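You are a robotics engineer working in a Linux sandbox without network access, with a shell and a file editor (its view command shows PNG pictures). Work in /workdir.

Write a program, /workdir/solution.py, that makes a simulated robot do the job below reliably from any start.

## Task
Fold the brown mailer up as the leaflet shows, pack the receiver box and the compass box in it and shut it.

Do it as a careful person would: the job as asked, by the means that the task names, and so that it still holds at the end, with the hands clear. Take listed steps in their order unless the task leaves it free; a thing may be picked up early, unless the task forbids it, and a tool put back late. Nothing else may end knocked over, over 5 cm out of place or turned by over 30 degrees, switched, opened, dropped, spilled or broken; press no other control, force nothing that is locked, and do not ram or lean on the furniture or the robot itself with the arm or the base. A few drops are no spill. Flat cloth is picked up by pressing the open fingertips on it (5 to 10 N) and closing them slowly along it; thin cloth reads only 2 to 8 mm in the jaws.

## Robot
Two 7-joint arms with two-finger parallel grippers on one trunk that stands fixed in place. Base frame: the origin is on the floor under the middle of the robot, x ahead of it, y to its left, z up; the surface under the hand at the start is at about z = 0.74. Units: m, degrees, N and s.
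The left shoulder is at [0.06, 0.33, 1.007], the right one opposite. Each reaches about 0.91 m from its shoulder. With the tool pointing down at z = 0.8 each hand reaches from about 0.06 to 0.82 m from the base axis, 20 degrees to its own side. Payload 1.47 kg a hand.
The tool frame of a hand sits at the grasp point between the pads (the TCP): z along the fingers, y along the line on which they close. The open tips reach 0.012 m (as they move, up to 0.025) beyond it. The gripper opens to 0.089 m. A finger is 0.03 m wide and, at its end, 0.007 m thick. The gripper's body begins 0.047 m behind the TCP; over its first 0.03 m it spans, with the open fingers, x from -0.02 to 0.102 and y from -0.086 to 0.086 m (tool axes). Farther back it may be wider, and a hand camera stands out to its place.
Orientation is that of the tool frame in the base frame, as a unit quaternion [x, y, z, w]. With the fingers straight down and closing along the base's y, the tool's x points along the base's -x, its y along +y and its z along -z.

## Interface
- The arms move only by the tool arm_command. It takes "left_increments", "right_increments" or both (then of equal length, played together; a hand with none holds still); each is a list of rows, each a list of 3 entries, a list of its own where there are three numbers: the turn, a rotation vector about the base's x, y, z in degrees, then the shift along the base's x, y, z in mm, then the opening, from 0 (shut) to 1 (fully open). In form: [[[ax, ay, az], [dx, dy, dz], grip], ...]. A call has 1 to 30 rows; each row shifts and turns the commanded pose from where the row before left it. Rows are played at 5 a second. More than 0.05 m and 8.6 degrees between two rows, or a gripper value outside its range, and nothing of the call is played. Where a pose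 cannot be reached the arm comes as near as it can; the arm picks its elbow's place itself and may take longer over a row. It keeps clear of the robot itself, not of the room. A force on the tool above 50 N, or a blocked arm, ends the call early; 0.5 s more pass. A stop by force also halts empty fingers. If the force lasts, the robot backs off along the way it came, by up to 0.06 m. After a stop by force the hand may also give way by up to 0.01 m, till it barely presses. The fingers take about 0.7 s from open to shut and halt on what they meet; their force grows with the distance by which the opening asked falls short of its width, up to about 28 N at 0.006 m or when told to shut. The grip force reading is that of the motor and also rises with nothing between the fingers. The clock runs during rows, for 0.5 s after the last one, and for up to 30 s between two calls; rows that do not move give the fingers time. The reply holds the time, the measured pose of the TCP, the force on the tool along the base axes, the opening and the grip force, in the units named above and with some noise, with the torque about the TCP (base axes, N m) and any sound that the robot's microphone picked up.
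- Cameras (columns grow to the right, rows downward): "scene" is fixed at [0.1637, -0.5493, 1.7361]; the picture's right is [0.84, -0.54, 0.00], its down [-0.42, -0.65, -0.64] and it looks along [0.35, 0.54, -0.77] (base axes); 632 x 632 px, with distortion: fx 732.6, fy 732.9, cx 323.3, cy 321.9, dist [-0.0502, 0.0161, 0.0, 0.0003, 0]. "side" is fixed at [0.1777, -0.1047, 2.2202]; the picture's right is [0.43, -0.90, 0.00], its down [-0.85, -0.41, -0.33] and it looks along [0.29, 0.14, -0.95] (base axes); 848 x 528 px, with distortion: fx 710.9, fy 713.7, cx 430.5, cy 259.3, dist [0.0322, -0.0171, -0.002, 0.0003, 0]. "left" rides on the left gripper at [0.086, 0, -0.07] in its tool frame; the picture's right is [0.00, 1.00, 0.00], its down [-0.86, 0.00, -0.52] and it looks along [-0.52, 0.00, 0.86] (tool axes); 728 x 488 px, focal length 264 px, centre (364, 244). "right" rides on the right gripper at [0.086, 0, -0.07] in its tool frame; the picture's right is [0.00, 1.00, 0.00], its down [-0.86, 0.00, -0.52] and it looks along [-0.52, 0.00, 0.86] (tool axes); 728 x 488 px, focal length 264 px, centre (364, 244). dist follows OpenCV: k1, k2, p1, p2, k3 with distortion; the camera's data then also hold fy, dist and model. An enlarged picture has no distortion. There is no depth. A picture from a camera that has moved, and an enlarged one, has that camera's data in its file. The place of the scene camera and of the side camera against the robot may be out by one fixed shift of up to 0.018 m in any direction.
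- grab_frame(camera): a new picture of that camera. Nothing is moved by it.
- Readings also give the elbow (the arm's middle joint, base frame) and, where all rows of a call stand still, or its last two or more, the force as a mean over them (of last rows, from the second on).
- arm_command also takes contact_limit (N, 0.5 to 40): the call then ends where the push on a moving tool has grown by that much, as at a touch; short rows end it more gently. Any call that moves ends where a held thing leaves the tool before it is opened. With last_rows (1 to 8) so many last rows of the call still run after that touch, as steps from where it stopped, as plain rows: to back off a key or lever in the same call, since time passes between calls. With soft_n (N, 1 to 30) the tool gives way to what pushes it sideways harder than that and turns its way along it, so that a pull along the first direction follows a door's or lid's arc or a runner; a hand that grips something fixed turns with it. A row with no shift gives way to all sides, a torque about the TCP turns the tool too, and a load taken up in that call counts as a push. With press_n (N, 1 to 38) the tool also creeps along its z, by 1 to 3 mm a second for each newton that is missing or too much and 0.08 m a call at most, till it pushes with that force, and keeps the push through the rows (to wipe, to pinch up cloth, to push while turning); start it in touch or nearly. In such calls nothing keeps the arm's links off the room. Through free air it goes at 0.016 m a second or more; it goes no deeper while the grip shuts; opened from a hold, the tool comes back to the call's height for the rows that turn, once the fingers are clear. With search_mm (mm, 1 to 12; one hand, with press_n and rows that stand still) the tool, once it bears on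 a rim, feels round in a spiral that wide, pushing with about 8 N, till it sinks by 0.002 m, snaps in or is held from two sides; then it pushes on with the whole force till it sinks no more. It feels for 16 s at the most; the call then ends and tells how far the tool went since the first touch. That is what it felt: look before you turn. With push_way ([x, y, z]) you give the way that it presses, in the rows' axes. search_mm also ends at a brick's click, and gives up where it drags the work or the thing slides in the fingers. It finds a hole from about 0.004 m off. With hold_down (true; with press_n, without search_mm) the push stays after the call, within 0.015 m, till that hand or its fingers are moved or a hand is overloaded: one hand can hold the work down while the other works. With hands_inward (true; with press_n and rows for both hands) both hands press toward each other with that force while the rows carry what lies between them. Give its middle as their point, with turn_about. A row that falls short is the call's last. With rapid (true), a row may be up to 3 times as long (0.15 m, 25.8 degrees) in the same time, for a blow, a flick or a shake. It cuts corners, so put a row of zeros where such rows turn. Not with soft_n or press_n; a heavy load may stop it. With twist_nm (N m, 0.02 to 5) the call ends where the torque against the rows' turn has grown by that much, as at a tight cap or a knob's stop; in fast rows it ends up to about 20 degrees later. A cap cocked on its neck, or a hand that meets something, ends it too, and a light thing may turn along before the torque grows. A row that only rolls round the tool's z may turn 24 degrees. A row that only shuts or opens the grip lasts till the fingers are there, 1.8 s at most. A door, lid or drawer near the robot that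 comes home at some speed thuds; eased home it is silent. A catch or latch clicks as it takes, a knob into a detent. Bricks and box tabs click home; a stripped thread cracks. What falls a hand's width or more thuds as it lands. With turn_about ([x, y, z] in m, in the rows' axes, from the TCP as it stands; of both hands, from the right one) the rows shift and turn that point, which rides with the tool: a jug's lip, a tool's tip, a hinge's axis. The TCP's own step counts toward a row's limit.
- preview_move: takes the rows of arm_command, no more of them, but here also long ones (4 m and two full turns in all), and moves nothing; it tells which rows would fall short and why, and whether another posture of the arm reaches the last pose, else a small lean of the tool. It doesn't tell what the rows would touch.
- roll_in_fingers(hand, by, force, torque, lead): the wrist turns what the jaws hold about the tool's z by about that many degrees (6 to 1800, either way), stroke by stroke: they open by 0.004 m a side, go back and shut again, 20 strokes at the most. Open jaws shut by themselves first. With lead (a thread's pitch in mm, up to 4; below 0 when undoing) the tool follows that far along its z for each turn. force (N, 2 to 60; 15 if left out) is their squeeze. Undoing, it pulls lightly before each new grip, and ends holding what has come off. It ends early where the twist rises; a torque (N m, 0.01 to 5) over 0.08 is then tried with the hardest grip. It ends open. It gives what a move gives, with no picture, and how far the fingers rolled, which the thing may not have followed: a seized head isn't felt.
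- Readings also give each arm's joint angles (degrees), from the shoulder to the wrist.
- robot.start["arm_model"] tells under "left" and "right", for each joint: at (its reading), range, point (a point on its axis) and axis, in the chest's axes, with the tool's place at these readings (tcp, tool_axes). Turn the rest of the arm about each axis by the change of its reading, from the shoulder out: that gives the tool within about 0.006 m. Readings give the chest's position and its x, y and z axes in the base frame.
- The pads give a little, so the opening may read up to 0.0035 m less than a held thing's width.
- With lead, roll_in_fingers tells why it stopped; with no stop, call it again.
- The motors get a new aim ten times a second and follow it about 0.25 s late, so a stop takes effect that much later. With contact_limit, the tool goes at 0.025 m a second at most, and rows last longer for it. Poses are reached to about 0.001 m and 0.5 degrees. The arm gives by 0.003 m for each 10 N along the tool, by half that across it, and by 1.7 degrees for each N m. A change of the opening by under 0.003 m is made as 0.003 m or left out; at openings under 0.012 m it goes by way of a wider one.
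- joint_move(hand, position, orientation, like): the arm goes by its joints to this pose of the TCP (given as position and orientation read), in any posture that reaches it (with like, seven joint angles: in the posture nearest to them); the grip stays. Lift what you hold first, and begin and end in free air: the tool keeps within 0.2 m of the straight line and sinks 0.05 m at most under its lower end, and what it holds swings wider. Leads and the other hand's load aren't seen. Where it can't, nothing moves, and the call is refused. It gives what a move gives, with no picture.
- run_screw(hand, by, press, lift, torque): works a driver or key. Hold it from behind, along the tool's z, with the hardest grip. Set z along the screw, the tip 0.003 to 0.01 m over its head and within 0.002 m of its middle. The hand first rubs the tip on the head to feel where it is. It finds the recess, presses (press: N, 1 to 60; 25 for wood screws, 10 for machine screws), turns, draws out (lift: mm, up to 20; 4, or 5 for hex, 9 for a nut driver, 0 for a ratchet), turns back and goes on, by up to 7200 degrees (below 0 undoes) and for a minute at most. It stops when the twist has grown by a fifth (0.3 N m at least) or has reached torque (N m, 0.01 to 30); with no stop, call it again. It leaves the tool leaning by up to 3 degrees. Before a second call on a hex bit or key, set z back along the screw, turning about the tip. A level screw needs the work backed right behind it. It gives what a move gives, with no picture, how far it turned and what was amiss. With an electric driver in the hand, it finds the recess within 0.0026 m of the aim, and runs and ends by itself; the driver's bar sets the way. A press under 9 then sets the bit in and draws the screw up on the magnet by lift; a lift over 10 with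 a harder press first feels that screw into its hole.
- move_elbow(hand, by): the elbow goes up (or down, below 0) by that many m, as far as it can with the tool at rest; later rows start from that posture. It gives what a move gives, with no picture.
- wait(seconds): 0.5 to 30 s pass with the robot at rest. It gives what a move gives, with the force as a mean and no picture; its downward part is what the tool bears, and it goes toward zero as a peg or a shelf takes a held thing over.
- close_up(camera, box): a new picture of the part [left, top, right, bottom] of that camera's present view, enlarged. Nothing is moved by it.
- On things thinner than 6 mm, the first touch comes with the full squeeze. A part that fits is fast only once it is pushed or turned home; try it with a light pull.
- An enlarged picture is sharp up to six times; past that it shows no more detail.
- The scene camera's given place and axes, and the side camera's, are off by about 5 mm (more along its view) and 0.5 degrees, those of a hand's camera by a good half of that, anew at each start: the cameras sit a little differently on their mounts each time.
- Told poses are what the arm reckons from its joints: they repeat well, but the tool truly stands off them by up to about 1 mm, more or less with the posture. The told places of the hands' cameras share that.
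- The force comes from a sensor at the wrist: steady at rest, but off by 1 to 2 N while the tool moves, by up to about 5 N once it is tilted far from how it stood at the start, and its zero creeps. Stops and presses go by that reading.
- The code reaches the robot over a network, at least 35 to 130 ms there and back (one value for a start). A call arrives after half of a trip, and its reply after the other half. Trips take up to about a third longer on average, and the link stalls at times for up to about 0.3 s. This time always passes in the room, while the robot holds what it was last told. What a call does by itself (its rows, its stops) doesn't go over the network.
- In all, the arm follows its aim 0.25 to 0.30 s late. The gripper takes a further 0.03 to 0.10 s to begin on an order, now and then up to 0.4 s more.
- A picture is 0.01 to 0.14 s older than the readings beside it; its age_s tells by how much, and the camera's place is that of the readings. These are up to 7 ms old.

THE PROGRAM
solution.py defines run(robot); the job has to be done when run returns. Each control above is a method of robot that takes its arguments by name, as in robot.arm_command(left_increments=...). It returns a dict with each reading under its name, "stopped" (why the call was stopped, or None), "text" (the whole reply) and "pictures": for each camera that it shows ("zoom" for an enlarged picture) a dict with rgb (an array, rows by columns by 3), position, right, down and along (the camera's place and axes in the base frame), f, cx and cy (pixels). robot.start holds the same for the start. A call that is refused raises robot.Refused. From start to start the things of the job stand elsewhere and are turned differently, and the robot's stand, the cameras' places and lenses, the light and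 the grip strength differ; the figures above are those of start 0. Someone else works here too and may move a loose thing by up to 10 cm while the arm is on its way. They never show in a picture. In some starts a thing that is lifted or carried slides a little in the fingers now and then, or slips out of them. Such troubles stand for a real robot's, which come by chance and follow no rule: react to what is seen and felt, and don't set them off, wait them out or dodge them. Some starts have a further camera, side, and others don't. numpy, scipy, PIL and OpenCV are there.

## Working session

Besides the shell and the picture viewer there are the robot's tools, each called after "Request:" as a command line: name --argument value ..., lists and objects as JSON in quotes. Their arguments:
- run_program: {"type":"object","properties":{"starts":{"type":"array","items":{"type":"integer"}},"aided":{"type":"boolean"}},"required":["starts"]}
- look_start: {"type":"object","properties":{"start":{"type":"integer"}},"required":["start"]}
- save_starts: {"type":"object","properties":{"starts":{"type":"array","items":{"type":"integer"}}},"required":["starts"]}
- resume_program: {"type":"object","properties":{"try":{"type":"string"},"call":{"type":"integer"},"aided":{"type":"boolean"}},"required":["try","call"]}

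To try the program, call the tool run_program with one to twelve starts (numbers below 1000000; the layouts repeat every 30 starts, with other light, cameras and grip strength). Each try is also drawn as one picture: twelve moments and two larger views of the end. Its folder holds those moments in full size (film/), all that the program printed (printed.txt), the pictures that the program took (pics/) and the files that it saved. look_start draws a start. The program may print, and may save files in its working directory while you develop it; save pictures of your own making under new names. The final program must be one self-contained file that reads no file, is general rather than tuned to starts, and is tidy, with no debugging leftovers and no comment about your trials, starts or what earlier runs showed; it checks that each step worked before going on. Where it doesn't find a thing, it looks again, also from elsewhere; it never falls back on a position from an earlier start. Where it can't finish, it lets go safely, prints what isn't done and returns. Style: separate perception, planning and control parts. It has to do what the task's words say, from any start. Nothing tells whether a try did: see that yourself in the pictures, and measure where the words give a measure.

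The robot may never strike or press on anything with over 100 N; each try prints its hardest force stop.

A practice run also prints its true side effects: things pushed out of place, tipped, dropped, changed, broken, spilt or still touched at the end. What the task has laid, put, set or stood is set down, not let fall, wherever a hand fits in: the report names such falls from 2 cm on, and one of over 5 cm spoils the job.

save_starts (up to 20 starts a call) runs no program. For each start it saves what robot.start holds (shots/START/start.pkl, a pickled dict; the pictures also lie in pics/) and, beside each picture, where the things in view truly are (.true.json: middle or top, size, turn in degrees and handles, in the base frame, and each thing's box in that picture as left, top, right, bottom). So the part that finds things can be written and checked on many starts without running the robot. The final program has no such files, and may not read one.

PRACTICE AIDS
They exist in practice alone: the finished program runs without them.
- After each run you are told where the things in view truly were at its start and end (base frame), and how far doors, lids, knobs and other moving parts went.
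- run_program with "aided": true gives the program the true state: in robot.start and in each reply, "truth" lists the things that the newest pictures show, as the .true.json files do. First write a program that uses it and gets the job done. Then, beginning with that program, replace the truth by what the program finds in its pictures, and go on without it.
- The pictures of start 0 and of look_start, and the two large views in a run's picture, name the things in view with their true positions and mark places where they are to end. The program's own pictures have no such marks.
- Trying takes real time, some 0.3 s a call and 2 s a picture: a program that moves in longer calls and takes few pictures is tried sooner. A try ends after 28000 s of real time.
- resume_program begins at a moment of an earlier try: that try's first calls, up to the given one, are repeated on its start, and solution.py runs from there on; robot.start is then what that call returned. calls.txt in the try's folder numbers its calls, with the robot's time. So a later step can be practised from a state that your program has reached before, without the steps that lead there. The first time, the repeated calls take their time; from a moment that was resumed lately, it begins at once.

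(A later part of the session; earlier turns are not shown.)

Request:
run_program --starts '[75,60,61,62,63,64,66,67,68,79,81,86]'

```text
start 75: the program ran to its end; ended at 1398 s after 623 calls; force stops 0; side effects: none; picture: runs/076_start75/film.png
truly, at the start (base frame, m): brown mailer middle [0.496, 0.076, 0.741], turned -115.0 degrees; receiver box middle [0.486, 0.338, 0.748], turned 47.0 degrees; brown mailer inside top [0.5, 0.075, 0.743], turned -115.0 degrees; compass box middle [0.558, -0.251, 0.748], turned -44.0 degrees; brown mailer right inner wall middle [0.417, -0.094, 0.741], turned to 0.0 degrees (shut 90.0, open 0.0); brown mailer right wall top middle [0.431, -0.065, 0.741], turned to 0.0 degrees (shut 90.0, open 0.0); brown mailer right outer wall middle [0.444, -0.035, 0.741], turned to -0.0 degrees (shut 90.0, open 0.0); brown mailer right back ear middle [0.525, -0.063, 0.741], turned to 0.0 degrees (shut 90.0, open 0.0); brown mailer left front ear middle [0.467, 0.216, 0.741], turned to -0.0 degrees (shut 90.0, open 0.0); brown mailer right front ear middle [0.371, 0.008, 0.741], turned to -0.0 degrees (shut 90.0, open 0.0); brown mailer right lid wing middle [0.608, -0.09, 0.741], turned to 0.0 degrees (shut 90.0, open 0.0); brown mailer left outer wall middle [0.547, 0.188, 0.741], turned to -0.0 degrees (shut 90.0, open 0.0); brown mailer left wall top middle [0.561, 0.218, 0.741], turned to 0.0 degrees (shut 90.0, open 0.0); brown mailer front wall middle [0.418, 0.112, 0.741], turned to 0.0 degrees (shut 90.0, open 0.0); brown mailer left inner wall middle [0.575, 0.247, 0.741], turned to 0.0 degrees (shut 90.0, open 0.0); brown mailer back wall middle [0.574, 0.04, 0.741], turned to -0.0 degrees (shut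 90.0, open 0.0)
truly, at the end (base frame, m): brown mailer middle [0.514, -0.028, 0.741], turned -90.0 degrees; receiver box middle [0.513, 0.004, 0.751], turned 0.0 degrees; brown mailer inside top [0.518, -0.028, 0.743], turned -90.0 degrees; compass box middle [0.513, -0.06, 0.751], turned 0.0 degrees; brown mailer right wall top middle [0.514, -0.118, 0.801], turned to 89.1 degrees (shut 90.0, open 0.0); brown mailer right front ear middle [0.482, -0.118, 0.77], turned to 89.5 degrees (shut 90.0, open 0.0); brown mailer right outer wall middle [0.514, -0.122, 0.771], turned to 89.5 degrees (shut 90.0, open 0.0); brown mailer right inner wall middle [0.514, -0.115, 0.772], turned to 90.2 degrees (shut 90.0, open 0.0); brown mailer right lid wing middle [0.514, -0.111, 0.777], turned to 89.0 degrees (shut 90.0, open 0.0); ball bearing middle [0.695, -0.505, 0.763], turned -90.0 degrees; brown mailer right back ear middle [0.545, -0.118, 0.769], turned to 89.5 degrees (shut 90.0, open 0.0); brown mailer left wall top middle [0.514, 0.062, 0.801], turned to 88.5 degrees (shut 90.0, open 0.0); brown mailer left front ear middle [0.482, 0.062, 0.77], turned to 89.5 degrees (shut 90.0, open 0.0); brown mailer left outer wall middle [0.514, 0.065, 0.771], turned to 89.5 degrees (shut 90.0, open 0.0); ball bearing middle [0.695, -0.61, 0.763], turned -90.0 degrees; brown mailer left inner wall middle [0.514, 0.058, 0.772], turned to 90.8 degrees (shut 90.0, open 0.0)
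truly, parts that move: brown mailer right inner wall turns from 90 (shut) to 0 (open) degrees: 0 at the start, 0 to 108.2 on the way, 90.2 at the end; brown mailer right wall top turns from 90 (shut) to 0 (open) degrees: 0 at the start, -0.8 to 99.3 on the way, 89.1 at the end; brown mailer right outer wall turns from 90 (shut) to 0 (open) degrees: -0 at the start, -0 to 90.4 on the way, 89.5 at the end; brown mailer right back ear turns from 90 (shut) to 0 (open) degrees: 0 at the start, -13.1 to 152.6 on the way, 89.5 at the end; brown mailer left front ear turns from 90 (shut) to 0 (open) degrees: -0 at the start, -21.3 to 150.8 on the way, 89.5 at the end; brown mailer right front ear turns from 90 (shut) to 0 (open) degrees: -0 at the start, -21.3 to 150.4 on the way, 89.5 at the end; brown mailer right lid wing turns from 90 (shut) to 0 (open) degrees: 0 at the start, 0 to 147.5 on the way, 89 at the end; brown mailer left outer wall turns from 90 (shut) to 0 (open) degrees: -0 at the start, -0 to 93.9 on the way, 89.5 at the end
Trying to move the compass box out of the way: the right jaws shut to 19.9 mm.
The mailer is folded, packed and shut.

start 60: the program ran to its end; ended at 1357 s after 602 calls; force stops 0; side effects: none; picture: runs/076_start60/film.png
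truly, at the start (base frame, m): brown mailer middle [0.606, 0.006, 0.741], turned 33.0 degrees; receiver box middle [0.59, 0.383, 0.748], turned 22.0 degrees; brown mailer inside top [0.603, 0.01, 0.743], turned 33.0 degrees; compass box middle [0.668, -0.282, 0.748], turned 21.0 degrees; brown mailer tuck flap middle [0.471, 0.218, 0.741], turned to -0.0 degrees (shut 90.0, open 0.0); brown mailer right lid wing middle [0.601, 0.206, 0.741], turned to 0.0 degrees (shut 90.0, open 0.0); brown mailer lid middle [0.514, 0.15, 0.741], turned to -0.0 degrees (shut 90.0, open 0.0); brown mailer right back ear middle [0.657, 0.139, 0.741], turned to 0.0 degrees (shut 90.0, open 0.0); brown mailer back wall middle [0.559, 0.079, 0.741], turned to -0.0 degrees (shut 90.0, open 0.0); brown mailer left lid wing middle [0.426, 0.095, 0.741], turned to 0.0 degrees (shut 90.0, open 0.0); brown mailer right outer wall middle [0.709, 0.072, 0.741], turned to -0.0 degrees (shut 90.0, open 0.0); brown mailer right wall top middle [0.737, 0.09, 0.741], turned to 0.0 degrees (shut 90.0, open 0.0); brown mailer right inner wall middle [0.764, 0.107, 0.741], turned to 0.0 degrees (shut 90.0, open 0.0); brown mailer left back ear middle [0.463, 0.016, 0.741], turned to 0.0 degrees (shut 90.0, open 0.0); ball bearing middle [0.795, -0.56, 0.763], turned -90.0 degrees
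truly, at the end (base frame, m): brown mailer middle [0.52, -0.003, 0.741], turned -92.0 degrees; receiver box middle [0.519, 0.028, 0.751], turned 177.0 degrees; brown mailer inside top [0.524, -0.003, 0.743], turned -92.0 degrees; compass box middle [0.517, -0.034, 0.751], turned 177.0 degrees; brown mailer right wall top middle [0.516, -0.093, 0.801], turned to 89.4 degrees (shut 90.0, open 0.0); brown mailer left wall top middle [0.524, 0.087, 0.801], turned to 89.4 degrees (shut 90.0, open 0.0); brown mailer right front ear middle [0.484, -0.092, 0.77], turned to 89.5 degrees (shut 90.0, open 0.0); brown mailer right outer wall middle [0.516, -0.096, 0.771], turned to 89.5 degrees (shut 90.0, open 0.0); brown mailer left front ear middle [0.492, 0.088, 0.77], turned to 89.5 degrees (shut 90.0, open 0.0); brown mailer right inner wall middle [0.516, -0.089, 0.772], turned to 89.9 degrees (shut 90.0, open 0.0); brown mailer right lid wing middle [0.517, -0.085, 0.777], turned to 89.0 degrees (shut 90.0, open 0.0); brown mailer left outer wall middle [0.524, 0.091, 0.771], turned to 89.5 degrees (shut 90.0, open 0.0); brown mailer left inner wall middle [0.523, 0.083, 0.772], turned to 89.9 degrees (shut 90.0, open 0.0); brown mailer right back ear middle [0.547, -0.094, 0.769], turned to 89.5 degrees (shut 90.0, open 0.0); brown mailer left lid wing middle [0.524, 0.079, 0.777], turned to 89.0 degrees (shut 90.0, open 0.0); brown mailer left back ear middle [0.554, 0.086, 0.769], turned to 89.5 degrees (shut 90.0, open 0.0)
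truly, parts that move: brown mailer tuck flap turns from 90 (shut) to 0 (open) degrees: -0 at the start, -0.7 to 111.4 on the way, 88.4 at the end; brown mailer right lid wing turns from 90 (shut) to 0 (open) degrees: 0 at the start, 0 to 146.9 on the way, 89 at the end; brown mailer lid turns from 90 (shut) to 0 (open) degrees: -0 at the start, -2.5 to 91.2 on the way, 91.2 at the end; brown mailer right back ear turns from 90 (shut) to 0 (open) degrees: 0 at the start, -14.1 to 150.4 on the way, 89.5 at the end; brown mailer back wall turns from 90 (shut) to 0 (open) degrees: -0 at the start, -0 to 142.8 on the way, 91.2 at the end; brown mailer left lid wing turns from 90 (shut) to 0 (open) degrees: 0 at the start, -23.1 to 143.6 on the way, 89 at the end; brown mailer right outer wall turns from 90 (shut) to 0 (open) degrees: -0 at the start, -0 to 90.4 on the way, 89.5 at the end; brown mailer right wall top turns from 90 (shut) to 0 (open) degrees: 0 at the start, -0.8 to 98.8 on the way, 89.4 at the end
The mailer is folded, packed and shut.

start 61: the program ran to its end; ended at 1419 s after 654 calls; force stops 0; side effects: none; picture: runs/076_start61/film.png
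truly, at the start (base frame, m): brown mailer middle [0.615, 0.079, 0.741], turned 36.0 degrees; receiver box middle [0.707, 0.41, 0.748], turned 155.0 degrees; brown mailer inside top [0.613, 0.082, 0.743], turned 36.0 degrees; compass box middle [0.685, -0.269, 0.748], turned 154.0 degrees; ball bearing middle [0.845, -0.56, 0.763], turned -90.0 degrees
truly, at the end (base frame, m): brown mailer middle [0.57, -0.006, 0.741], turned -89.0 degrees; receiver box middle [0.569, 0.024, 0.751], turned 1.0 degrees; brown mailer inside top [0.574, -0.006, 0.743], turned -89.0 degrees; compass box middle [0.569, -0.039, 0.751], turned -180.0 degrees; brown mailer right wall top middle [0.571, -0.096, 0.801], turned to 88.9 degrees (shut 90.0, open 0.0); brown mailer right front ear middle [0.539, -0.097, 0.77], turned to 89.5 degrees (shut 90.0, open 0.0); brown mailer left wall top middle [0.569, 0.084, 0.801], turned to 88.1 degrees (shut 90.0, open 0.0); brown mailer right outer wall middle [0.571, -0.1, 0.771], turned to 89.5 degrees (shut 90.0, open 0.0); brown mailer left front ear middle [0.538, 0.084, 0.77], turned to 89.5 degrees (shut 90.0, open 0.0); brown mailer right inner wall middle [0.571, -0.092, 0.772], turned to 90.4 degrees (shut 90.0, open 0.0); brown mailer right lid wing middle [0.572, -0.088, 0.777], turned to 89.0 degrees (shut 90.0, open 0.0); brown mailer left outer wall middle [0.569, 0.087, 0.771], turned to 89.5 degrees (shut 90.0, open 0.0); brown mailer left inner wall middle [0.57, 0.08, 0.772], turned to 91.2 degrees (shut 90.0, open 0.0); brown mailer left lid wing middle [0.57, 0.076, 0.777], turned to 89.0 degrees (shut 90.0, open 0.0); brown mailer right back ear middle [0.602, -0.096, 0.769], turned to 89.5 degrees (shut 90.0, open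 0.0); brown mailer left back ear middle [0.6, 0.084, 0.769], turned to 89.5 degrees (shut 90.0, open 0.0)
truly, parts that move: brown mailer lid turns from 90 (shut) to 0 (open) degrees: -0 at the start, -2.4 to 91.2 on the way, 91.2 at the end; brown mailer tuck flap turns from 90 (shut) to 0 (open) degrees: -0 at the start, -0.5 to 108 on the way, 88.3 at the end; brown mailer back wall turns from 90 (shut) to 0 (open) degrees: -0 at the start, -0 to 142.1 on the way, 91.1 at the end; brown mailer left lid wing turns from 90 (shut) to 0 (open) degrees: -0 at the start, -22.4 to 144.3 on the way, 89 at the end; brown mailer right lid wing turns from 90 (shut) to 0 (open) degrees: 0 at the start, 0 to 146.1 on the way, 89 at the end; brown mailer left back ear turns from 90 (shut) to 0 (open) degrees: 0 at the start, -12.7 to 149.3 on the way, 89.5 at the end; brown mailer right back ear turns from 90 (shut) to 0 (open) degrees: 0 at the start, -12.7 to 150.6 on the way, 89.5 at the end; brown mailer left outer wall turns from 90 (shut) to 0 (open) degrees: -0 at the start, -0 to 93.8 on the way, 89.5 at the end
Trying to pack the compass box: the compass box slipped out.
The mailer is folded, packed and shut.

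start 62: the program ran to its end; ended at 1504 s after 645 calls; force stops 0; side effects: none; picture: runs/076_start62/film.png
truly, at the start (base frame, m): brown mailer middle [0.466, 0.052, 0.741], turned -82.0 degrees; receiver box middle [0.56, 0.307, 0.748], turned -95.0 degrees; brown mailer inside top [0.47, 0.052, 0.743], turned -82.0 degrees; compass box middle [0.498, -0.348, 0.748], turned -112.0 degrees; brown mailer left inner wall middle [0.439, 0.238, 0.741], turned to 0.0 degrees (shut 90.0, open 0.0); brown mailer left wall top middle [0.444, 0.206, 0.741], turned to 0.0 degrees (shut 90.0, open 0.0); brown mailer left outer wall middle [0.448, 0.174, 0.741], turned to -0.0 degrees (shut 90.0, open 0.0); brown mailer right front ear middle [0.398, -0.074, 0.741], turned to -0.0 degrees (shut 90.0, open 0.0); brown mailer left back ear middle [0.533, 0.177, 0.741], turned to 0.0 degrees (shut 90.0, open 0.0); brown mailer left front ear middle [0.366, 0.154, 0.741], turned to -0.0 degrees (shut 90.0, open 0.0); brown mailer right wall top middle [0.487, -0.103, 0.741], turned to 0.0 degrees (shut 90.0, open 0.0); brown mailer right outer wall middle [0.483, -0.07, 0.741], turned to -0.0 degrees (shut 90.0, open 0.0); brown mailer right inner wall middle [0.492, -0.134, 0.741], turned to 0.0 degrees (shut 90.0, open 0.0); brown mailer front wall middle [0.381, 0.04, 0.741], turned to 0.0 degrees (shut 90.0, open 0.0); brown mailer left lid wing middle [0.621, 0.178, 0.741], turned to 0.0 degrees (shut 90.0, open 0.0); brown mailer right back ear middle [0.566, -0.05, 0.741], turned to 0.0 degrees (shut 90.0, open 0.0)
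truly, at the end (base frame, m): brown mailer middle [0.506, -0.001, 0.741], turned -91.0 degrees; receiver box middle [0.506, 0.034, 0.751], turned 180.0 degrees; brown mailer inside top [0.51, -0.001, 0.743], turned -91.0 degrees; compass box middle [0.505, -0.03, 0.751], turned -1.0 degrees; brown mailer right wall top middle [0.505, -0.091, 0.8], turned to 91.2 degrees (shut 90.0, open 0.0); brown mailer left wall top middle [0.507, 0.089, 0.801], turned to 87.1 degrees (shut 90.0, open 0.0); brown mailer right front ear middle [0.474, -0.091, 0.77], turned to 89.5 degrees (shut 90.0, open 0.0); brown mailer right outer wall middle [0.505, -0.094, 0.771], turned to 89.5 degrees (shut 90.0, open 0.0); brown mailer left front ear middle [0.475, 0.09, 0.77], turned to 89.5 degrees (shut 90.0, open 0.0); brown mailer left outer wall middle [0.507, 0.093, 0.771], turned to 89.5 degrees (shut 90.0, open 0.0); ball bearing middle [0.695, -0.555, 0.763], turned -90.0 degrees; brown mailer right inner wall middle [0.506, -0.087, 0.771], turned to 88.1 degrees (shut 90.0, open 0.0); brown mailer right lid wing middle [0.506, -0.083, 0.777], turned to 89.0 degrees (shut 90.0, open 0.0); brown mailer left inner wall middle [0.507, 0.086, 0.772], turned to 92.2 degrees (shut 90.0, open 0.0); brown mailer left lid wing middle [0.508, 0.082, 0.777], turned to 89.0 degrees (shut 90.0, open 0.0); brown mailer right back ear middle [0.536, -0.091, 0.769], turned to 89.5 degrees (shut 90.0, open 0.0)
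truly, parts that move: brown mailer left inner wall turns from 90 (shut) to 0 (open) degrees: 0 at the start, 0 to 108.6 on the way, 92.2 at the end; brown mailer left wall top turns from 90 (shut) to 0 (open) degrees: 0 at the start, 0 to 99 on the way, 87.1 at the end; brown mailer left outer wall turns from 90 (shut) to 0 (open) degrees: -0 at the start, -0 to 94.1 on the way, 89.5 at the end; brown mailer right front ear turns from 90 (shut) to 0 (open) degrees: -0 at the start, -16.5 to 152.3 on the way, 89.5 at the end; brown mailer left back ear turns from 90 (shut) to 0 (open) degrees: 0 at the start, -13.2 to 151.1 on the way, 89.5 at the end; brown mailer left front ear turns from 90 (shut) to 0 (open) degrees: -0 at the start, -16.5 to 151 on the way, 89.5 at the end; brown mailer right wall top turns from 90 (shut) to 0 (open) degrees: 0 at the start, -0.8 to 99.1 on the way, 91.2 at the end; brown mailer right outer wall turns from 90 (shut) to 0 (open) degrees: -0 at the start, -0 to 90.4 on the way, 89.5 at the end
Trying to raise the back wall: the mailer has slid in the fingers.
The mailer is folded, packed and shut.

start 63: the program ran to its end; ended at 1387 s after 619 calls; force stops 0; side effects: none; picture: runs/076_start63/film.png
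truly, at the start (base frame, m): brown mailer middle [0.595, 0.07, 0.741], turned 0.0 degrees; receiver box middle [0.636, 0.391, 0.748], turned -109.0 degrees; brown mailer inside top [0.595, 0.074, 0.743], turned 0.0 degrees; compass box middle [0.596, -0.22, 0.748], turned 111.0 degrees; brown mailer left lid wing middle [0.491, 0.241, 0.741], turned to 0.0 degrees (shut 90.0, open 0.0); brown mailer left front ear middle [0.48, -0.014, 0.741], turned to -0.0 degrees (shut 90.0, open 0.0); brown mailer left back ear middle [0.48, 0.155, 0.741], turned to 0.0 degrees (shut 90.0, open 0.0); brown mailer left inner wall middle [0.407, 0.07, 0.741], turned to -0.0 degrees (shut 90.0, open 0.0); brown mailer left wall top middle [0.439, 0.07, 0.741], turned to -0.0 degrees (shut 90.0, open 0.0); brown mailer left outer wall middle [0.472, 0.07, 0.741], turned to -0.0 degrees (shut 90.0, open 0.0); brown mailer front wall middle [0.595, -0.015, 0.741], turned to 0.0 degrees (shut 90.0, open 0.0); brown mailer lid middle [0.595, 0.241, 0.741], turned to -0.0 degrees (shut 90.0, open 0.0); brown mailer back wall middle [0.595, 0.156, 0.741], turned to -0.0 degrees (shut 90.0, open 0.0); brown mailer tuck flap middle [0.595, 0.321, 0.741], turned to -0.0 degrees (shut 90.0, open 0.0); brown mailer right front ear middle [0.71, -0.014, 0.741], turned to -0.0 degrees (shut 90.0, open 0.0); brown mailer right lid wing middle [0.699, 0.242, 0.741], turned to 0.0 degrees (shut 90.0, open 0.0)
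truly, at the end (base frame, m): brown mailer middle [0.529, 0.002, 0.741], turned -90.0 degrees; receiver box middle [0.529, 0.036, 0.751], turned -180.0 degrees; brown mailer inside top [0.533, 0.002, 0.743], turned -90.0 degrees; compass box middle [0.528, -0.029, 0.751], turned 179.0 degrees; brown mailer left wall top middle [0.529, 0.092, 0.801], turned to 89.2 degrees (shut 90.0, open 0.0); brown mailer right wall top middle [0.528, -0.089, 0.801], turned to 89.1 degrees (shut 90.0, open 0.0); brown mailer left front ear middle [0.497, 0.092, 0.77], turned to 89.5 degrees (shut 90.0, open 0.0); brown mailer right front ear middle [0.496, -0.088, 0.77], turned to 89.5 degrees (shut 90.0, open 0.0); brown mailer left outer wall middle [0.529, 0.095, 0.771], turned to 89.5 degrees (shut 90.0, open 0.0); brown mailer right outer wall middle [0.528, -0.092, 0.771], turned to 89.5 degrees (shut 90.0, open 0.0); brown mailer left inner wall middle [0.529, 0.088, 0.772], turned to 90.1 degrees (shut 90.0, open 0.0); brown mailer left lid wing middle [0.53, 0.084, 0.777], turned to 89.0 degrees (shut 90.0, open 0.0); brown mailer right inner wall middle [0.528, -0.085, 0.772], turned to 90.2 degrees (shut 90.0, open 0.0); brown mailer right lid wing middle [0.529, -0.081, 0.777], turned to 89.0 degrees (shut 90.0, open 0.0); brown mailer left back ear middle [0.56, 0.092, 0.769], turned to 89.5 degrees (shut 90.0, open 0.0); brown mailer right back ear middle [0.559, -0.089, 0.769], turned to 89.5 degrees (shut 90.0, open 0.0)
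truly, parts that move: brown mailer left lid wing turns from 90 (shut) to 0 (open) degrees: 0 at the start, -21.5 to 145.9 on the way, 89 at the end; brown mailer left front ear turns from 90 (shut) to 0 (open) degrees: -0 at the start, -13.6 to 149.8 on the way, 89.5 at the end; brown mailer left back ear turns from 90 (shut) to 0 (open) degrees: 0 at the start, -12.7 to 150.6 on the way, 89.5 at the end; brown mailer left inner wall turns from 90 (shut) to 0 (open) degrees: -0 at the start, -0 to 108.4 on the way, 90.1 at the end; brown mailer left wall top turns from 90 (shut) to 0 (open) degrees: -0 at the start, -0 to 98.7 on the way, 89.2 at the end; brown mailer left outer wall turns from 90 (shut) to 0 (open) degrees: -0 at the start, -0 to 94.3 on the way, 89.5 at the end; brown mailer front wall turns from 90 (shut) to 0 (open) degrees: 0 at the start, 0 to 141.4 on the way, 89.2 at the end; brown mailer lid turns from 90 (shut) to 0 (open) degrees: -0 at the start, -2.5 to 91.2 on the way, 91.2 at the end
The mailer is folded, packed and shut.

start 64: the program ran to its end; ended at 1376 s after 602 calls; force stops 0; side effects: none; picture: runs/076_start64/film.png
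truly, at the start (base frame, m): brown mailer middle [0.495, 0.07, 0.741], turned 0.0 degrees; receiver box middle [0.524, 0.414, 0.748], turned -170.0 degrees; brown mailer inside top [0.495, 0.074, 0.743], turned 0.0 degrees; compass box middle [0.507, -0.2, 0.748], turned 0.0 degrees; brown mailer front wall middle [0.495, -0.016, 0.741], turned to 0.0 degrees (shut 90.0, open 0.0); brown mailer right front ear middle [0.61, -0.015, 0.741], turned to -0.0 degrees (shut 90.0, open 0.0); brown mailer left front ear middle [0.38, -0.015, 0.741], turned to -0.0 degrees (shut 90.0, open 0.0); brown mailer tuck flap middle [0.495, 0.321, 0.741], turned to -0.0 degrees (shut 90.0, open 0.0); brown mailer left lid wing middle [0.391, 0.241, 0.741], turned to 0.0 degrees (shut 90.0, open 0.0); brown mailer lid middle [0.495, 0.24, 0.741], turned to -0.0 degrees (shut 90.0, open 0.0); brown mailer right outer wall middle [0.618, 0.07, 0.741], turned to -0.0 degrees (shut 90.0, open 0.0); brown mailer left outer wall middle [0.372, 0.07, 0.741], turned to -0.0 degrees (shut 90.0, open 0.0); brown mailer right wall top middle [0.651, 0.07, 0.741], turned to 0.0 degrees (shut 90.0, open 0.0); brown mailer left wall top middle [0.339, 0.07, 0.741], turned to -0.0 degrees (shut 90.0, open 0.0); brown mailer back wall middle [0.495, 0.156, 0.741], turned to -0.0 degrees (shut 90.0, open 0.0); brown mailer left back ear middle [0.38, 0.155, 0.741], turned to 0.0 degrees (shut 90.0, open 0.0)
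truly, at the end (base frame, m): brown mailer middle [0.51, -0.002, 0.741], turned -89.0 degrees; receiver box middle [0.507, 0.031, 0.751], turned 1.0 degrees; brown mailer inside top [0.514, -0.002, 0.743], turned -89.0 degrees; compass box middle [0.51, -0.034, 0.751], turned -180.0 degrees; ball bearing middle [0.695, -0.455, 0.763], turned -90.0 degrees; brown mailer right wall top middle [0.512, -0.092, 0.801], turned to 88.3 degrees (shut 90.0, open 0.0); brown mailer left wall top middle [0.508, 0.088, 0.801], turned to 88.3 degrees (shut 90.0, open 0.0); brown mailer right front ear middle [0.48, -0.093, 0.77], turned to 89.5 degrees (shut 90.0, open 0.0); brown mailer right outer wall middle [0.512, -0.096, 0.771], turned to 89.5 degrees (shut 90.0, open 0.0); brown mailer left front ear middle [0.476, 0.087, 0.77], turned to 89.5 degrees (shut 90.0, open 0.0); brown mailer left outer wall middle [0.508, 0.091, 0.771], turned to 89.5 degrees (shut 90.0, open 0.0); brown mailer right inner wall middle [0.511, -0.089, 0.772], turned to 91.0 degrees (shut 90.0, open 0.0); ball bearing middle [0.695, -0.56, 0.763], turned -90.0 degrees; brown mailer right lid wing middle [0.512, -0.085, 0.777], turned to 89.2 degrees (shut 90.0, open 0.0); brown mailer left inner wall middle [0.508, 0.084, 0.772], turned to 91.0 degrees (shut 90.0, open 0.0); brown mailer left lid wing middle [0.509, 0.08, 0.777], turned to 89.0 degrees (shut 90.0, open 0.0)
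truly, parts that move: brown mailer front wall turns from 90 (shut) to 0 (open) degrees: 0 at the start, 0 to 141.8 on the way, 89.2 at the end; brown mailer right front ear turns from 90 (shut) to 0 (open) degrees: -0 at the start, -14.5 to 150.6 on the way, 89.5 at the end; brown mailer left front ear turns from 90 (shut) to 0 (open) degrees: -0 at the start, -14.5 to 151.8 on the way, 89.5 at the end; brown mailer tuck flap turns from 90 (shut) to 0 (open) degrees: -0 at the start, -0.3 to 108.3 on the way, 88.4 at the end; brown mailer left lid wing turns from 90 (shut) to 0 (open) degrees: 0 at the start, -22.4 to 144.5 on the way, 89 at the end; brown mailer lid turns from 90 (shut) to 0 (open) degrees: -0 at the start, -2.7 to 91.2 on the way, 91.2 at the end; brown mailer right outer wall turns from 90 (shut) to 0 (open) degrees: -0 at the start, -0 to 90.4 on the way, 89.5 at the end; brown mailer left outer wall turns from 90 (shut) to 0 (open) degrees: -0 at the start, -0 to 94 on the way, 89.5 at the end
The mailer is folded, packed and shut.

start 66: the program ran to its end; ended at 1485 s after 653 calls; force stops 0; side effects: none; picture: runs/076_start66/film.png
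truly, at the start (base frame, m): brown mailer middle [0.591, 0.005, 0.741], turned -18.0 degrees; receiver box middle [0.593, 0.323, 0.748], turned 38.0 degrees; brown mailer inside top [0.592, 0.009, 0.743], turned -18.0 degrees; compass box middle [0.647, -0.309, 0.748], turned 20.0 degrees; brown mailer left lid wing middle [0.546, 0.2, 0.741], turned to 0.0 degrees (shut 90.0, open 0.0); brown mailer left back ear middle [0.508, 0.121, 0.741], turned to 0.0 degrees (shut 90.0, open 0.0); brown mailer left inner wall middle [0.412, 0.064, 0.741], turned to -0.0 degrees (shut 90.0, open 0.0); brown mailer left wall top middle [0.443, 0.054, 0.741], turned to -0.0 degrees (shut 90.0, open 0.0); brown mailer left outer wall middle [0.474, 0.044, 0.741], turned to -0.0 degrees (shut 90.0, open 0.0); brown mailer lid middle [0.644, 0.167, 0.741], turned to -0.0 degrees (shut 90.0, open 0.0); brown mailer tuck flap middle [0.669, 0.244, 0.741], turned to -0.0 degrees (shut 90.0, open 0.0); brown mailer back wall middle [0.618, 0.087, 0.741], turned to -0.0 degrees (shut 90.0, open 0.0); ball bearing middle [0.795, -0.66, 0.763], turned -90.0 degrees; brown mailer left front ear middle [0.455, -0.039, 0.741], turned to -0.0 degrees (shut 90.0, open 0.0); ball bearing middle [0.795, -0.555, 0.763], turned -90.0 degrees; brown mailer right lid wing middle [0.743, 0.136, 0.741], turned to 0.0 degrees (shut 90.0, open 0.0)
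truly, at the end (base frame, m): brown mailer middle [0.535, 0.044, 0.741], turned -89.0 degrees; receiver box middle [0.532, 0.079, 0.751], turned 2.0 degrees; brown mailer inside top [0.539, 0.044, 0.743], turned -89.0 degrees; compass box middle [0.534, 0.012, 0.751], turned -179.0 degrees; brown mailer left wall top middle [0.533, 0.134, 0.801], turned to 88.1 degrees (shut 90.0, open 0.0); brown mailer left front ear middle [0.501, 0.133, 0.77], turned to 89.5 degrees (shut 90.0, open 0.0); brown mailer left outer wall middle [0.532, 0.138, 0.771], turned to 89.5 degrees (shut 90.0, open 0.0); brown mailer left inner wall middle [0.533, 0.13, 0.772], turned to 91.2 degrees (shut 90.0, open 0.0); brown mailer left lid wing middle [0.533, 0.126, 0.777], turned to 89.0 degrees (shut 90.0, open 0.0); brown mailer left back ear middle [0.563, 0.135, 0.769], turned to 89.5 degrees (shut 90.0, open 0.0); brown mailer right wall top middle [0.537, -0.046, 0.801], turned to 87.7 degrees (shut 90.0, open 0.0); brown mailer lid middle [0.535, 0.044, 0.798], turned to 91.2 degrees (shut 90.0, open 0.0); brown mailer front wall middle [0.478, 0.043, 0.771], turned to 89.2 degrees (shut 90.0, open 0.0); brown mailer tuck flap middle [0.481, 0.043, 0.77], turned to 88.4 degrees (shut 90.0, open 0.0); brown mailer right front ear middle [0.505, -0.047, 0.77], turned to 89.5 degrees (shut 90.0, open 0.0); brown mailer right outer wall middle [0.537, -0.049, 0.771], turned to 89.5 degrees (shut 90.0, open 0.0)
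truly, parts that move: brown mailer left lid wing turns from 90 (shut) to 0 (open) degrees: 0 at the start, -21.6 to 144.1 on the way, 89 at the end; brown mailer left back ear turns from 90 (shut) to 0 (open) degrees: 0 at the start, -13.5 to 149.4 on the way, 89.5 at the end; brown mailer left inner wall turns from 90 (shut) to 0 (open) degrees: -0 at the start, -0 to 109.6 on the way, 91.2 at the end; brown mailer left wall top turns from 90 (shut) to 0 (open) degrees: -0 at the start, -0 to 98.9 on the way, 88.1 at the end; brown mailer left outer wall turns from 90 (shut) to 0 (open) degrees: -0 at the start, -0 to 94.1 on the way, 89.5 at the end; brown mailer lid turns from 90 (shut) to 0 (open) degrees: -0 at the start, -2.8 to 91.2 on the way, 91.2 at the end; brown mailer tuck flap turns from 90 (shut) to 0 (open) degrees: -0 at the start, -0.2 to 110 on the way, 88.4 at the end; brown mailer back wall turns from 90 (shut) to 0 (open) degrees: -0 at the start, -0.1 to 142.5 on the way, 91.2 at the end
Trying to pack the compass box: the compass box slipped out.
The mailer is folded, packed and shut.

start 67: the program ran to its end; ended at 1411 s after 638 calls; force stops 0; side effects: none; picture: runs/076_start67/film.png
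truly, at the start (base frame, m): brown mailer middle [0.607, 0.014, 0.741], turned 37.0 degrees; receiver box middle [0.599, 0.399, 0.748], turned -52.0 degrees; brown mailer inside top [0.605, 0.017, 0.743], turned 37.0 degrees; compass box middle [0.611, -0.217, 0.748], turned 125.0 degrees; brown mailer tuck flap middle [0.457, 0.215, 0.741], turned to -0.0 degrees (shut 90.0, open 0.0); brown mailer lid middle [0.505, 0.15, 0.741], turned to -0.0 degrees (shut 90.0, open 0.0); brown mailer left lid wing middle [0.421, 0.089, 0.741], turned to 0.0 degrees (shut 90.0, open 0.0); brown mailer right lid wing middle [0.587, 0.213, 0.741], turned to 0.0 degrees (shut 90.0, open 0.0); brown mailer back wall middle [0.555, 0.083, 0.741], turned to -0.0 degrees (shut 90.0, open 0.0); brown mailer left back ear middle [0.464, 0.013, 0.741], turned to 0.0 degrees (shut 90.0, open 0.0); brown mailer right back ear middle [0.648, 0.15, 0.741], turned to 0.0 degrees (shut 90.0, open 0.0); brown mailer left outer wall middle [0.509, -0.06, 0.741], turned to -0.0 degrees (shut 90.0, open 0.0); brown mailer left wall top middle [0.482, -0.08, 0.741], turned to 0.0 degrees (shut 90.0, open 0.0); brown mailer left inner wall middle [0.456, -0.099, 0.741], turned to 0.0 degrees (shut 90.0, open 0.0); brown mailer right outer wall middle [0.706, 0.087, 0.741], turned to -0.0 degrees (shut 90.0, open 0.0); brown mailer right wall top middle [0.732, 0.107, 0.741], turned to 0.0 degrees (shut 90.0, open 0.0)
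truly, at the end (base frame, m): brown mailer middle [0.52, 0.004, 0.741], turned -89.0 degrees; receiver box middle [0.516, 0.037, 0.751], turned -179.0 degrees; brown mailer inside top [0.524, 0.004, 0.743], turned -89.0 degrees; compass box middle [0.521, -0.025, 0.751], turned -179.0 degrees; brown mailer left wall top middle [0.519, 0.094, 0.801], turned to 87.3 degrees (shut 90.0, open 0.0); brown mailer right wall top middle [0.522, -0.086, 0.8], turned to 90.7 degrees (shut 90.0, open 0.0); brown mailer left front ear middle [0.487, 0.094, 0.77], turned to 89.5 degrees (shut 90.0, open 0.0); brown mailer left outer wall middle [0.519, 0.098, 0.771], turned to 89.5 degrees (shut 90.0, open 0.0); brown mailer right front ear middle [0.49, -0.087, 0.77], turned to 89.5 degrees (shut 90.0, open 0.0); brown mailer left inner wall middle [0.519, 0.09, 0.772], turned to 92.0 degrees (shut 90.0, open 0.0); brown mailer left lid wing middle [0.519, 0.086, 0.777], turned to 89.0 degrees (shut 90.0, open 0.0); brown mailer right outer wall middle [0.522, -0.089, 0.771], turned to 89.5 degrees (shut 90.0, open 0.0); brown mailer right inner wall middle [0.522, -0.082, 0.771], turned to 88.6 degrees (shut 90.0, open 0.0); brown mailer right lid wing middle [0.522, -0.078, 0.777], turned to 89.0 degrees (shut 90.0, open 0.0); brown mailer left back ear middle [0.55, 0.095, 0.769], turned to 89.5 degrees (shut 90.0, open 0.0); brown mailer right back ear middle [0.553, -0.086, 0.769], turned to 89.5 degrees (shut 90.0, open 0.0)
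truly, parts that move: brown mailer tuck flap turns from 90 (shut) to 0 (open) degrees: -0 at the start, -0.3 to 108.8 on the way, 88.4 at the end; brown mailer lid turns from 90 (shut) to 0 (open) degrees: -0 at the start, -2.3 to 91.2 on the way, 91.2 at the end; brown mailer left lid wing turns from 90 (shut) to 0 (open) degrees: 0 at the start, -20.6 to 143.9 on the way, 89 at the end; brown mailer right lid wing turns from 90 (shut) to 0 (open) degrees: 0 at the start, 0 to 147.4 on the way, 89 at the end; brown mailer back wall turns from 90 (shut) to 0 (open) degrees: -0 at the start, -0 to 142.3 on the way, 91.2 at the end; brown mailer left back ear turns from 90 (shut) to 0 (open) degrees: 0 at the start, -13.1 to 148.7 on the way, 89.5 at the end; brown mailer right back ear turns from 90 (shut) to 0 (open) degrees: 0 at the start, -13.1 to 153.3 on the way, 89.5 at the end; brown mailer left outer wall turns from 90 (shut) to 0 (open) degrees: -0 at the start, -0 to 94 on the way, 89.5 at the end
Trying to pack the compass box: the compass box slipped out.
The mailer is folded, packed and shut.

start 68: the program ran to its end; ended at 1380 s after 610 calls; force stops 0; side effects: none; picture: runs/076_start68/film.png
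truly, at the start (base frame, m): brown mailer middle [0.611, 0.083, 0.741], turned 1.0 degrees; receiver box middle [0.668, 0.421, 0.748], turned -138.0 degrees; brown mailer inside top [0.611, 0.087, 0.743], turned 1.0 degrees; compass box middle [0.643, -0.175, 0.748], turned 21.0 degrees; brown mailer left lid wing middle [0.503, 0.252, 0.741], turned to 0.0 degrees (shut 90.0, open 0.0); brown mailer left back ear middle [0.494, 0.166, 0.741], turned to 0.0 degrees (shut 90.0, open 0.0); brown mailer lid middle [0.607, 0.254, 0.741], turned to -0.0 degrees (shut 90.0, open 0.0); brown mailer tuck flap middle [0.605, 0.335, 0.741], turned to -0.0 degrees (shut 90.0, open 0.0); brown mailer back wall middle [0.609, 0.17, 0.741], turned to -0.0 degrees (shut 90.0, open 0.0); brown mailer left outer wall middle [0.488, 0.081, 0.741], turned to -0.0 degrees (shut 90.0, open 0.0); brown mailer left wall top middle [0.455, 0.08, 0.741], turned to -0.0 degrees (shut 90.0, open 0.0); brown mailer left inner wall middle [0.423, 0.079, 0.741], turned to -0.0 degrees (shut 90.0, open 0.0); brown mailer right lid wing middle [0.711, 0.257, 0.741], turned to 0.0 degrees (shut 90.0, open 0.0); brown mailer left front ear middle [0.498, -0.004, 0.741], turned to -0.0 degrees (shut 90.0, open 0.0); brown mailer right back ear middle [0.724, 0.171, 0.741], turned to 0.0 degrees (shut 90.0, open 0.0); ball bearing middle [0.795, -0.56, 0.763], turned -90.0 degrees
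truly, at the end (base frame, m): brown mailer middle [0.522, -0.001, 0.741], turned -89.0 degrees; receiver box middle [0.52, 0.035, 0.751], turned -179.0 degrees; brown mailer inside top [0.526, -0.001, 0.743], turned -89.0 degrees; compass box middle [0.519, -0.031, 0.751], turned -180.0 degrees; brown mailer right wall top middle [0.523, -0.091, 0.801], turned to 88.0 degrees (shut 90.0, open 0.0); brown mailer left wall top middle [0.52, 0.089, 0.801], turned to 87.4 degrees (shut 90.0, open 0.0); brown mailer right front ear middle [0.491, -0.092, 0.77], turned to 89.5 degrees (shut 90.0, open 0.0); brown mailer left front ear middle [0.489, 0.089, 0.77], turned to 89.5 degrees (shut 90.0, open 0.0); brown mailer right outer wall middle [0.523, -0.094, 0.771], turned to 89.5 degrees (shut 90.0, open 0.0); brown mailer left outer wall middle [0.52, 0.093, 0.771], turned to 89.5 degrees (shut 90.0, open 0.0); brown mailer right inner wall middle [0.523, -0.087, 0.772], turned to 91.3 degrees (shut 90.0, open 0.0); brown mailer right lid wing middle [0.524, -0.083, 0.777], turned to 89.0 degrees (shut 90.0, open 0.0); brown mailer left inner wall middle [0.521, 0.085, 0.772], turned to 91.9 degrees (shut 90.0, open 0.0); brown mailer left lid wing middle [0.521, 0.081, 0.777], turned to 89.0 degrees (shut 90.0, open 0.0); brown mailer left back ear middle [0.551, 0.09, 0.769], turned to 89.5 degrees (shut 90.0, open 0.0); brown mailer right back ear middle [0.554, -0.09, 0.769], turned to 89.5 degrees (shut 90.0, open 0.0)
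truly, parts that move: brown mailer left lid wing turns from 90 (shut) to 0 (open) degrees: 0 at the start, -23.6 to 143.1 on the way, 89 at the end; brown mailer left back ear turns from 90 (shut) to 0 (open) degrees: 0 at the start, -13.5 to 149.9 on the way, 89.5 at the end; brown mailer lid turns from 90 (shut) to 0 (open) degrees: -0 at the start, -1.9 to 91.2 on the way, 91.2 at the end; brown mailer tuck flap turns from 90 (shut) to 0 (open) degrees: -0 at the start, -0.1 to 108.7 on the way, 88.4 at the end; brown mailer back wall turns from 90 (shut) to 0 (open) degrees: -0 at the start, -0 to 142.6 on the way, 91.2 at the end; brown mailer left outer wall turns from 90 (shut) to 0 (open) degrees: -0 at the start, -0 to 93.7 on the way, 89.5 at the end; brown mailer left wall top turns from 90 (shut) to 0 (open) degrees: -0 at the start, -0 to 99 on the way, 87.4 at the end; brown mailer left inner wall turns from 90 (shut) to 0 (open) degrees: -0 at the start, -0 to 110.5 on the way, 91.9 at the end
Trying to move the compass box out of the way: the right jaws shut to 0.0 mm.
The mailer is folded, packed and shut.

start 79: the program ran to its end; ended at 1377 s after 601 calls; force stops 0; side effects: none; picture: runs/076_start79/film.png
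truly, at the start (base frame, m): brown mailer middle [0.545, 0.12, 0.741], turned 0.0 degrees; receiver box middle [0.574, 0.463, 0.748], turned -81.0 degrees; brown mailer inside top [0.545, 0.124, 0.743], turned 0.0 degrees; compass box middle [0.615, -0.21, 0.748], turned 70.0 degrees; brown mailer tuck flap middle [0.545, 0.371, 0.741], turned to -0.0 degrees (shut 90.0, open 0.0); brown mailer lid middle [0.545, 0.29, 0.741], turned to -0.0 degrees (shut 90.0, open 0.0); brown mailer right lid wing middle [0.649, 0.291, 0.741], turned to 0.0 degrees (shut 90.0, open 0.0); brown mailer left lid wing middle [0.441, 0.291, 0.741], turned to 0.0 degrees (shut 90.0, open 0.0); brown mailer back wall middle [0.545, 0.206, 0.741], turned to -0.0 degrees (shut 90.0, open 0.0); brown mailer right back ear middle [0.66, 0.205, 0.741], turned to 0.0 degrees (shut 90.0, open 0.0); brown mailer left back ear middle [0.43, 0.205, 0.741], turned to 0.0 degrees (shut 90.0, open 0.0); brown mailer right outer wall middle [0.668, 0.12, 0.741], turned to -0.0 degrees (shut 90.0, open 0.0); brown mailer left outer wall middle [0.422, 0.12, 0.741], turned to -0.0 degrees (shut 90.0, open 0.0); brown mailer right wall top middle [0.701, 0.12, 0.741], turned to 0.0 degrees (shut 90.0, open 0.0); brown mailer left wall top middle [0.389, 0.12, 0.741], turned to -0.0 degrees (shut 90.0, open 0.0); brown mailer right inner wall middle [0.733, 0.12, 0.741], turned to 0.0 degrees (shut 90.0, open 0.0)
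truly, at the end (base frame, m): brown mailer middle [0.513, 0.0, 0.741], turned -89.0 degrees; receiver box middle [0.512, 0.033, 0.751], turned -179.0 degrees; brown mailer inside top [0.517, 0.0, 0.743], turned -89.0 degrees; compass box middle [0.512, -0.033, 0.751], turned -179.0 degrees; brown mailer left wall top middle [0.511, 0.09, 0.801], turned to 87.2 degrees (shut 90.0, open 0.0); brown mailer right wall top middle [0.515, -0.091, 0.801], turned to 90.0 degrees (shut 90.0, open 0.0); brown mailer right front ear middle [0.483, -0.091, 0.77], turned to 89.5 degrees (shut 90.0, open 0.0); brown mailer left front ear middle [0.479, 0.089, 0.77], turned to 89.5 degrees (shut 90.0, open 0.0); brown mailer left outer wall middle [0.511, 0.093, 0.771], turned to 89.5 degrees (shut 90.0, open 0.0); brown mailer right outer wall middle [0.515, -0.094, 0.771], turned to 89.5 degrees (shut 90.0, open 0.0); brown mailer left inner wall middle [0.512, 0.086, 0.772], turned to 92.1 degrees (shut 90.0, open 0.0); brown mailer right inner wall middle [0.515, -0.087, 0.772], turned to 89.3 degrees (shut 90.0, open 0.0); brown mailer left lid wing middle [0.512, 0.082, 0.777], turned to 89.0 degrees (shut 90.0, open 0.0); brown mailer right lid wing middle [0.515, -0.083, 0.777], turned to 89.0 degrees (shut 90.0, open 0.0); ball bearing middle [0.745, -0.405, 0.763], turned -90.0 degrees; brown mailer left back ear middle [0.542, 0.09, 0.769], turned to 89.5 degrees (shut 90.0, open 0.0)
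truly, parts that move: brown mailer tuck flap turns from 90 (shut) to 0 (open) degrees: -0 at the start, -0.5 to 110.5 on the way, 88.4 at the end; brown mailer lid turns from 90 (shut) to 0 (open) degrees: -0 at the start, -2.1 to 91.2 on the way, 91.1 at the end; brown mailer right lid wing turns from 90 (shut) to 0 (open) degrees: 0 at the start, 0 to 147.3 on the way, 89 at the end; brown mailer left lid wing turns from 90 (shut) to 0 (open) degrees: 0 at the start, -23 to 142.7 on the way, 89 at the end; brown mailer back wall turns from 90 (shut) to 0 (open) degrees: -0 at the start, -0 to 143.1 on the way, 91.2 at the end; brown mailer right back ear turns from 90 (shut) to 0 (open) degrees: 0 at the start, -14.7 to 152.1 on the way, 89.5 at the end; brown mailer left back ear turns from 90 (shut) to 0 (open) degrees: 0 at the start, -14.7 to 148.7 on the way, 89.5 at the end; brown mailer right outer wall turns from 90 (shut) to 0 (open) degrees: -0 at the start, -0 to 90.4 on the way, 89.5 at the end
The mailer is folded, packed and shut.

start 81: the program ran to its end; ended at 1403 s after 601 calls; force stops 0; side effects: none; picture: runs/076_start81/film.png
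truly, at the start (base frame, m): brown mailer middle [0.512, 0.037, 0.741], turned -112.0 degrees; receiver box middle [0.61, 0.419, 0.748], turned -161.0 degrees; brown mailer inside top [0.516, 0.036, 0.743], turned -112.0 degrees; compass box middle [0.61, -0.237, 0.748], turned 1.0 degrees; brown mailer right inner wall middle [0.442, -0.137, 0.741], turned to 0.0 degrees (shut 90.0, open 0.0); brown mailer right wall top middle [0.454, -0.107, 0.741], turned to 0.0 degrees (shut 90.0, open 0.0); brown mailer right outer wall middle [0.466, -0.077, 0.741], turned to -0.0 degrees (shut 90.0, open 0.0); brown mailer right back ear middle [0.548, -0.101, 0.741], turned to 0.0 degrees (shut 90.0, open 0.0); brown mailer right front ear middle [0.39, -0.037, 0.741], turned to -0.0 degrees (shut 90.0, open 0.0); brown mailer right lid wing middle [0.632, -0.123, 0.741], turned to 0.0 degrees (shut 90.0, open 0.0); brown mailer left front ear middle [0.476, 0.176, 0.741], turned to -0.0 degrees (shut 90.0, open 0.0); brown mailer back wall middle [0.592, 0.005, 0.741], turned to -0.0 degrees (shut 90.0, open 0.0); brown mailer front wall middle [0.432, 0.069, 0.741], turned to 0.0 degrees (shut 90.0, open 0.0); brown mailer left wall top middle [0.57, 0.182, 0.741], turned to 0.0 degrees (shut 90.0, open 0.0); brown mailer left outer wall middle [0.558, 0.152, 0.741], turned to -0.0 degrees (shut 90.0, open 0.0); brown mailer left inner wall middle [0.582, 0.212, 0.741], turned to 0.0 degrees (shut 90.0, open 0.0)
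truly, at the end (base frame, m): brown mailer middle [0.51, -0.003, 0.741], turned -90.0 degrees; receiver box middle [0.507, 0.033, 0.751], turned 1.0 degrees; brown mailer inside top [0.514, -0.003, 0.743], turned -90.0 degrees; compass box middle [0.507, -0.034, 0.751], turned -180.0 degrees; brown mailer right wall top middle [0.51, -0.094, 0.801], turned to 89.4 degrees (shut 90.0, open 0.0); brown mailer left wall top middle [0.509, 0.087, 0.801], turned to 87.0 degrees (shut 90.0, open 0.0); brown mailer right front ear middle [0.478, -0.094, 0.77], turned to 89.5 degrees (shut 90.0, open 0.0); brown mailer right outer wall middle [0.51, -0.097, 0.771], turned to 89.5 degrees (shut 90.0, open 0.0); brown mailer left front ear middle [0.477, 0.086, 0.77], turned to 89.5 degrees (shut 90.0, open 0.0); brown mailer left outer wall middle [0.509, 0.09, 0.771], turned to 89.5 degrees (shut 90.0, open 0.0); brown mailer right inner wall middle [0.51, -0.09, 0.772], turned to 89.9 degrees (shut 90.0, open 0.0); brown mailer right lid wing middle [0.511, -0.086, 0.777], turned to 89.0 degrees (shut 90.0, open 0.0); brown mailer left inner wall middle [0.509, 0.083, 0.772], turned to 92.3 degrees (shut 90.0, open 0.0); brown mailer left lid wing middle [0.51, 0.079, 0.777], turned to 89.0 degrees (shut 90.0, open 0.0); brown mailer right back ear middle [0.541, -0.093, 0.769], turned to 89.5 degrees (shut 90.0, open 0.0); ball bearing middle [0.745, -0.455, 0.763], turned -90.0 degrees
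truly, parts that move: brown mailer right inner wall turns from 90 (shut) to 0 (open) degrees: 0 at the start, 0 to 108.3 on the way, 89.9 at the end; brown mailer right wall top turns from 90 (shut) to 0 (open) degrees: 0 at the start, -0.8 to 99.1 on the way, 89.4 at the end; brown mailer right outer wall turns from 90 (shut) to 0 (open) degrees: -0 at the start, -0 to 90.4 on the way, 89.5 at the end; brown mailer right back ear turns from 90 (shut) to 0 (open) degrees: 0 at the start, -14.3 to 150.7 on the way, 89.5 at the end; brown mailer right front ear turns from 90 (shut) to 0 (open) degrees: -0 at the start, -14.6 to 150.4 on the way, 89.5 at the end; brown mailer right lid wing turns from 90 (shut) to 0 (open) degrees: 0 at the start, 0 to 146.3 on the way, 89 at the end; brown mailer left front ear turns from 90 (shut) to 0 (open) degrees: -0 at the start, -14.6 to 152.9 on the way, 89.5 at the end; brown mailer back wall turns from 90 (shut) to 0 (open) degrees: -0 at the start, -0 to 142.9 on the way, 91.1 at the end
The mailer is folded, packed and shut.

start 86: the program ran to its end; ended at 1383 s after 598 calls; force stops 0; side effects: none; picture: runs/076_start86/film.png
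truly, at the start (base frame, m): brown mailer middle [0.522, 0.103, 0.741], turned -87.0 degrees; receiver box middle [0.565, 0.381, 0.748], turned -115.0 degrees; brown mailer inside top [0.526, 0.103, 0.743], turned -87.0 degrees; compass box middle [0.6, -0.261, 0.748], turned -117.0 degrees; brown mailer right inner wall middle [0.531, -0.085, 0.741], turned to 0.0 degrees (shut 90.0, open 0.0); brown mailer left front ear middle [0.433, 0.214, 0.741], turned to -0.0 degrees (shut 90.0, open 0.0); brown mailer right front ear middle [0.443, -0.016, 0.741], turned to -0.0 degrees (shut 90.0, open 0.0); brown mailer right wall top middle [0.53, -0.053, 0.741], turned to 0.0 degrees (shut 90.0, open 0.0); brown mailer right outer wall middle [0.528, -0.02, 0.741], turned to -0.0 degrees (shut 90.0, open 0.0); brown mailer left outer wall middle [0.517, 0.226, 0.741], turned to -0.0 degrees (shut 90.0, open 0.0); brown mailer left wall top middle [0.515, 0.259, 0.741], turned to 0.0 degrees (shut 90.0, open 0.0); brown mailer left inner wall middle [0.514, 0.291, 0.741], turned to 0.0 degrees (shut 90.0, open 0.0); brown mailer front wall middle [0.437, 0.099, 0.741], turned to 0.0 degrees (shut 90.0, open 0.0); brown mailer right back ear middle [0.612, -0.008, 0.741], turned to 0.0 degrees (shut 90.0, open 0.0); brown mailer left back ear middle [0.602, 0.222, 0.741], turned to 0.0 degrees (shut 90.0, open 0.0); brown mailer back wall middle [0.609, 0.107, 0.741], turned to -0.0 degrees (shut 90.0, open 0.0)
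truly, at the end (base frame, m): brown mailer middle [0.513, -0.002, 0.741], turned -89.0 degrees; receiver box middle [0.512, 0.032, 0.751], turned -179.0 degrees; brown mailer inside top [0.517, -0.002, 0.743], turned -89.0 degrees; compass box middle [0.513, -0.033, 0.751], turned 1.0 degrees; brown mailer right wall top middle [0.514, -0.093, 0.801], turned to 89.1 degrees (shut 90.0, open 0.0); brown mailer left wall top middle [0.512, 0.088, 0.801], turned to 88.3 degrees (shut 90.0, open 0.0); brown mailer right front ear middle [0.482, -0.093, 0.77], turned to 89.5 degrees (shut 90.0, open 0.0); brown mailer right outer wall middle [0.514, -0.096, 0.771], turned to 89.5 degrees (shut 90.0, open 0.0); brown mailer left front ear middle [0.48, 0.087, 0.77], turned to 89.5 degrees (shut 90.0, open 0.0); brown mailer left outer wall middle [0.512, 0.091, 0.771], turned to 89.5 degrees (shut 90.0, open 0.0); brown mailer right inner wall middle [0.514, -0.089, 0.772], turned to 90.2 degrees (shut 90.0, open 0.0); brown mailer right lid wing middle [0.515, -0.085, 0.777], turned to 89.0 degrees (shut 90.0, open 0.0); brown mailer left inner wall middle [0.512, 0.084, 0.772], turned to 91.0 degrees (shut 90.0, open 0.0); brown mailer left lid wing middle [0.513, 0.08, 0.777], turned to 89.0 degrees (shut 90.0, open 0.0); brown mailer right back ear middle [0.545, -0.092, 0.769], turned to 89.5 degrees (shut 90.0, open 0.0); ball bearing middle [0.745, -0.455, 0.763], turned -90.0 degrees
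truly, parts that move: brown mailer right inner wall turns from 90 (shut) to 0 (open) degrees: 0 at the start, 0 to 109.9 on the way, 90.2 at the end; brown mailer left front ear turns from 90 (shut) to 0 (open) degrees: -0 at the start, -19.1 to 151.2 on the way, 89.5 at the end; brown mailer right front ear turns from 90 (shut) to 0 (open) degrees: -0 at the start, -19.1 to 151.6 on the way, 89.5 at the end; brown mailer right wall top turns from 90 (shut) to 0 (open) degrees: 0 at the start, -0.8 to 99.3 on the way, 89.1 at the end; brown mailer right outer wall turns from 90 (shut) to 0 (open) degrees: -0 at the start, -0 to 90.4 on the way, 89.5 at the end; brown mailer left outer wall turns from 90 (shut) to 0 (open) degrees: -0 at the start, -0 to 93.9 on the way, 89.5 at the end; brown mailer left wall top turns from 90 (shut) to 0 (open) degrees: 0 at the start, 0 to 98 on the way, 88.3 at the end; brown mailer left inner wall turns from 90 (shut) to 0 (open) degrees: 0 at the start, 0 to 108.9 on the way, 91 at the end
The mailer is folded, packed and shut.
```

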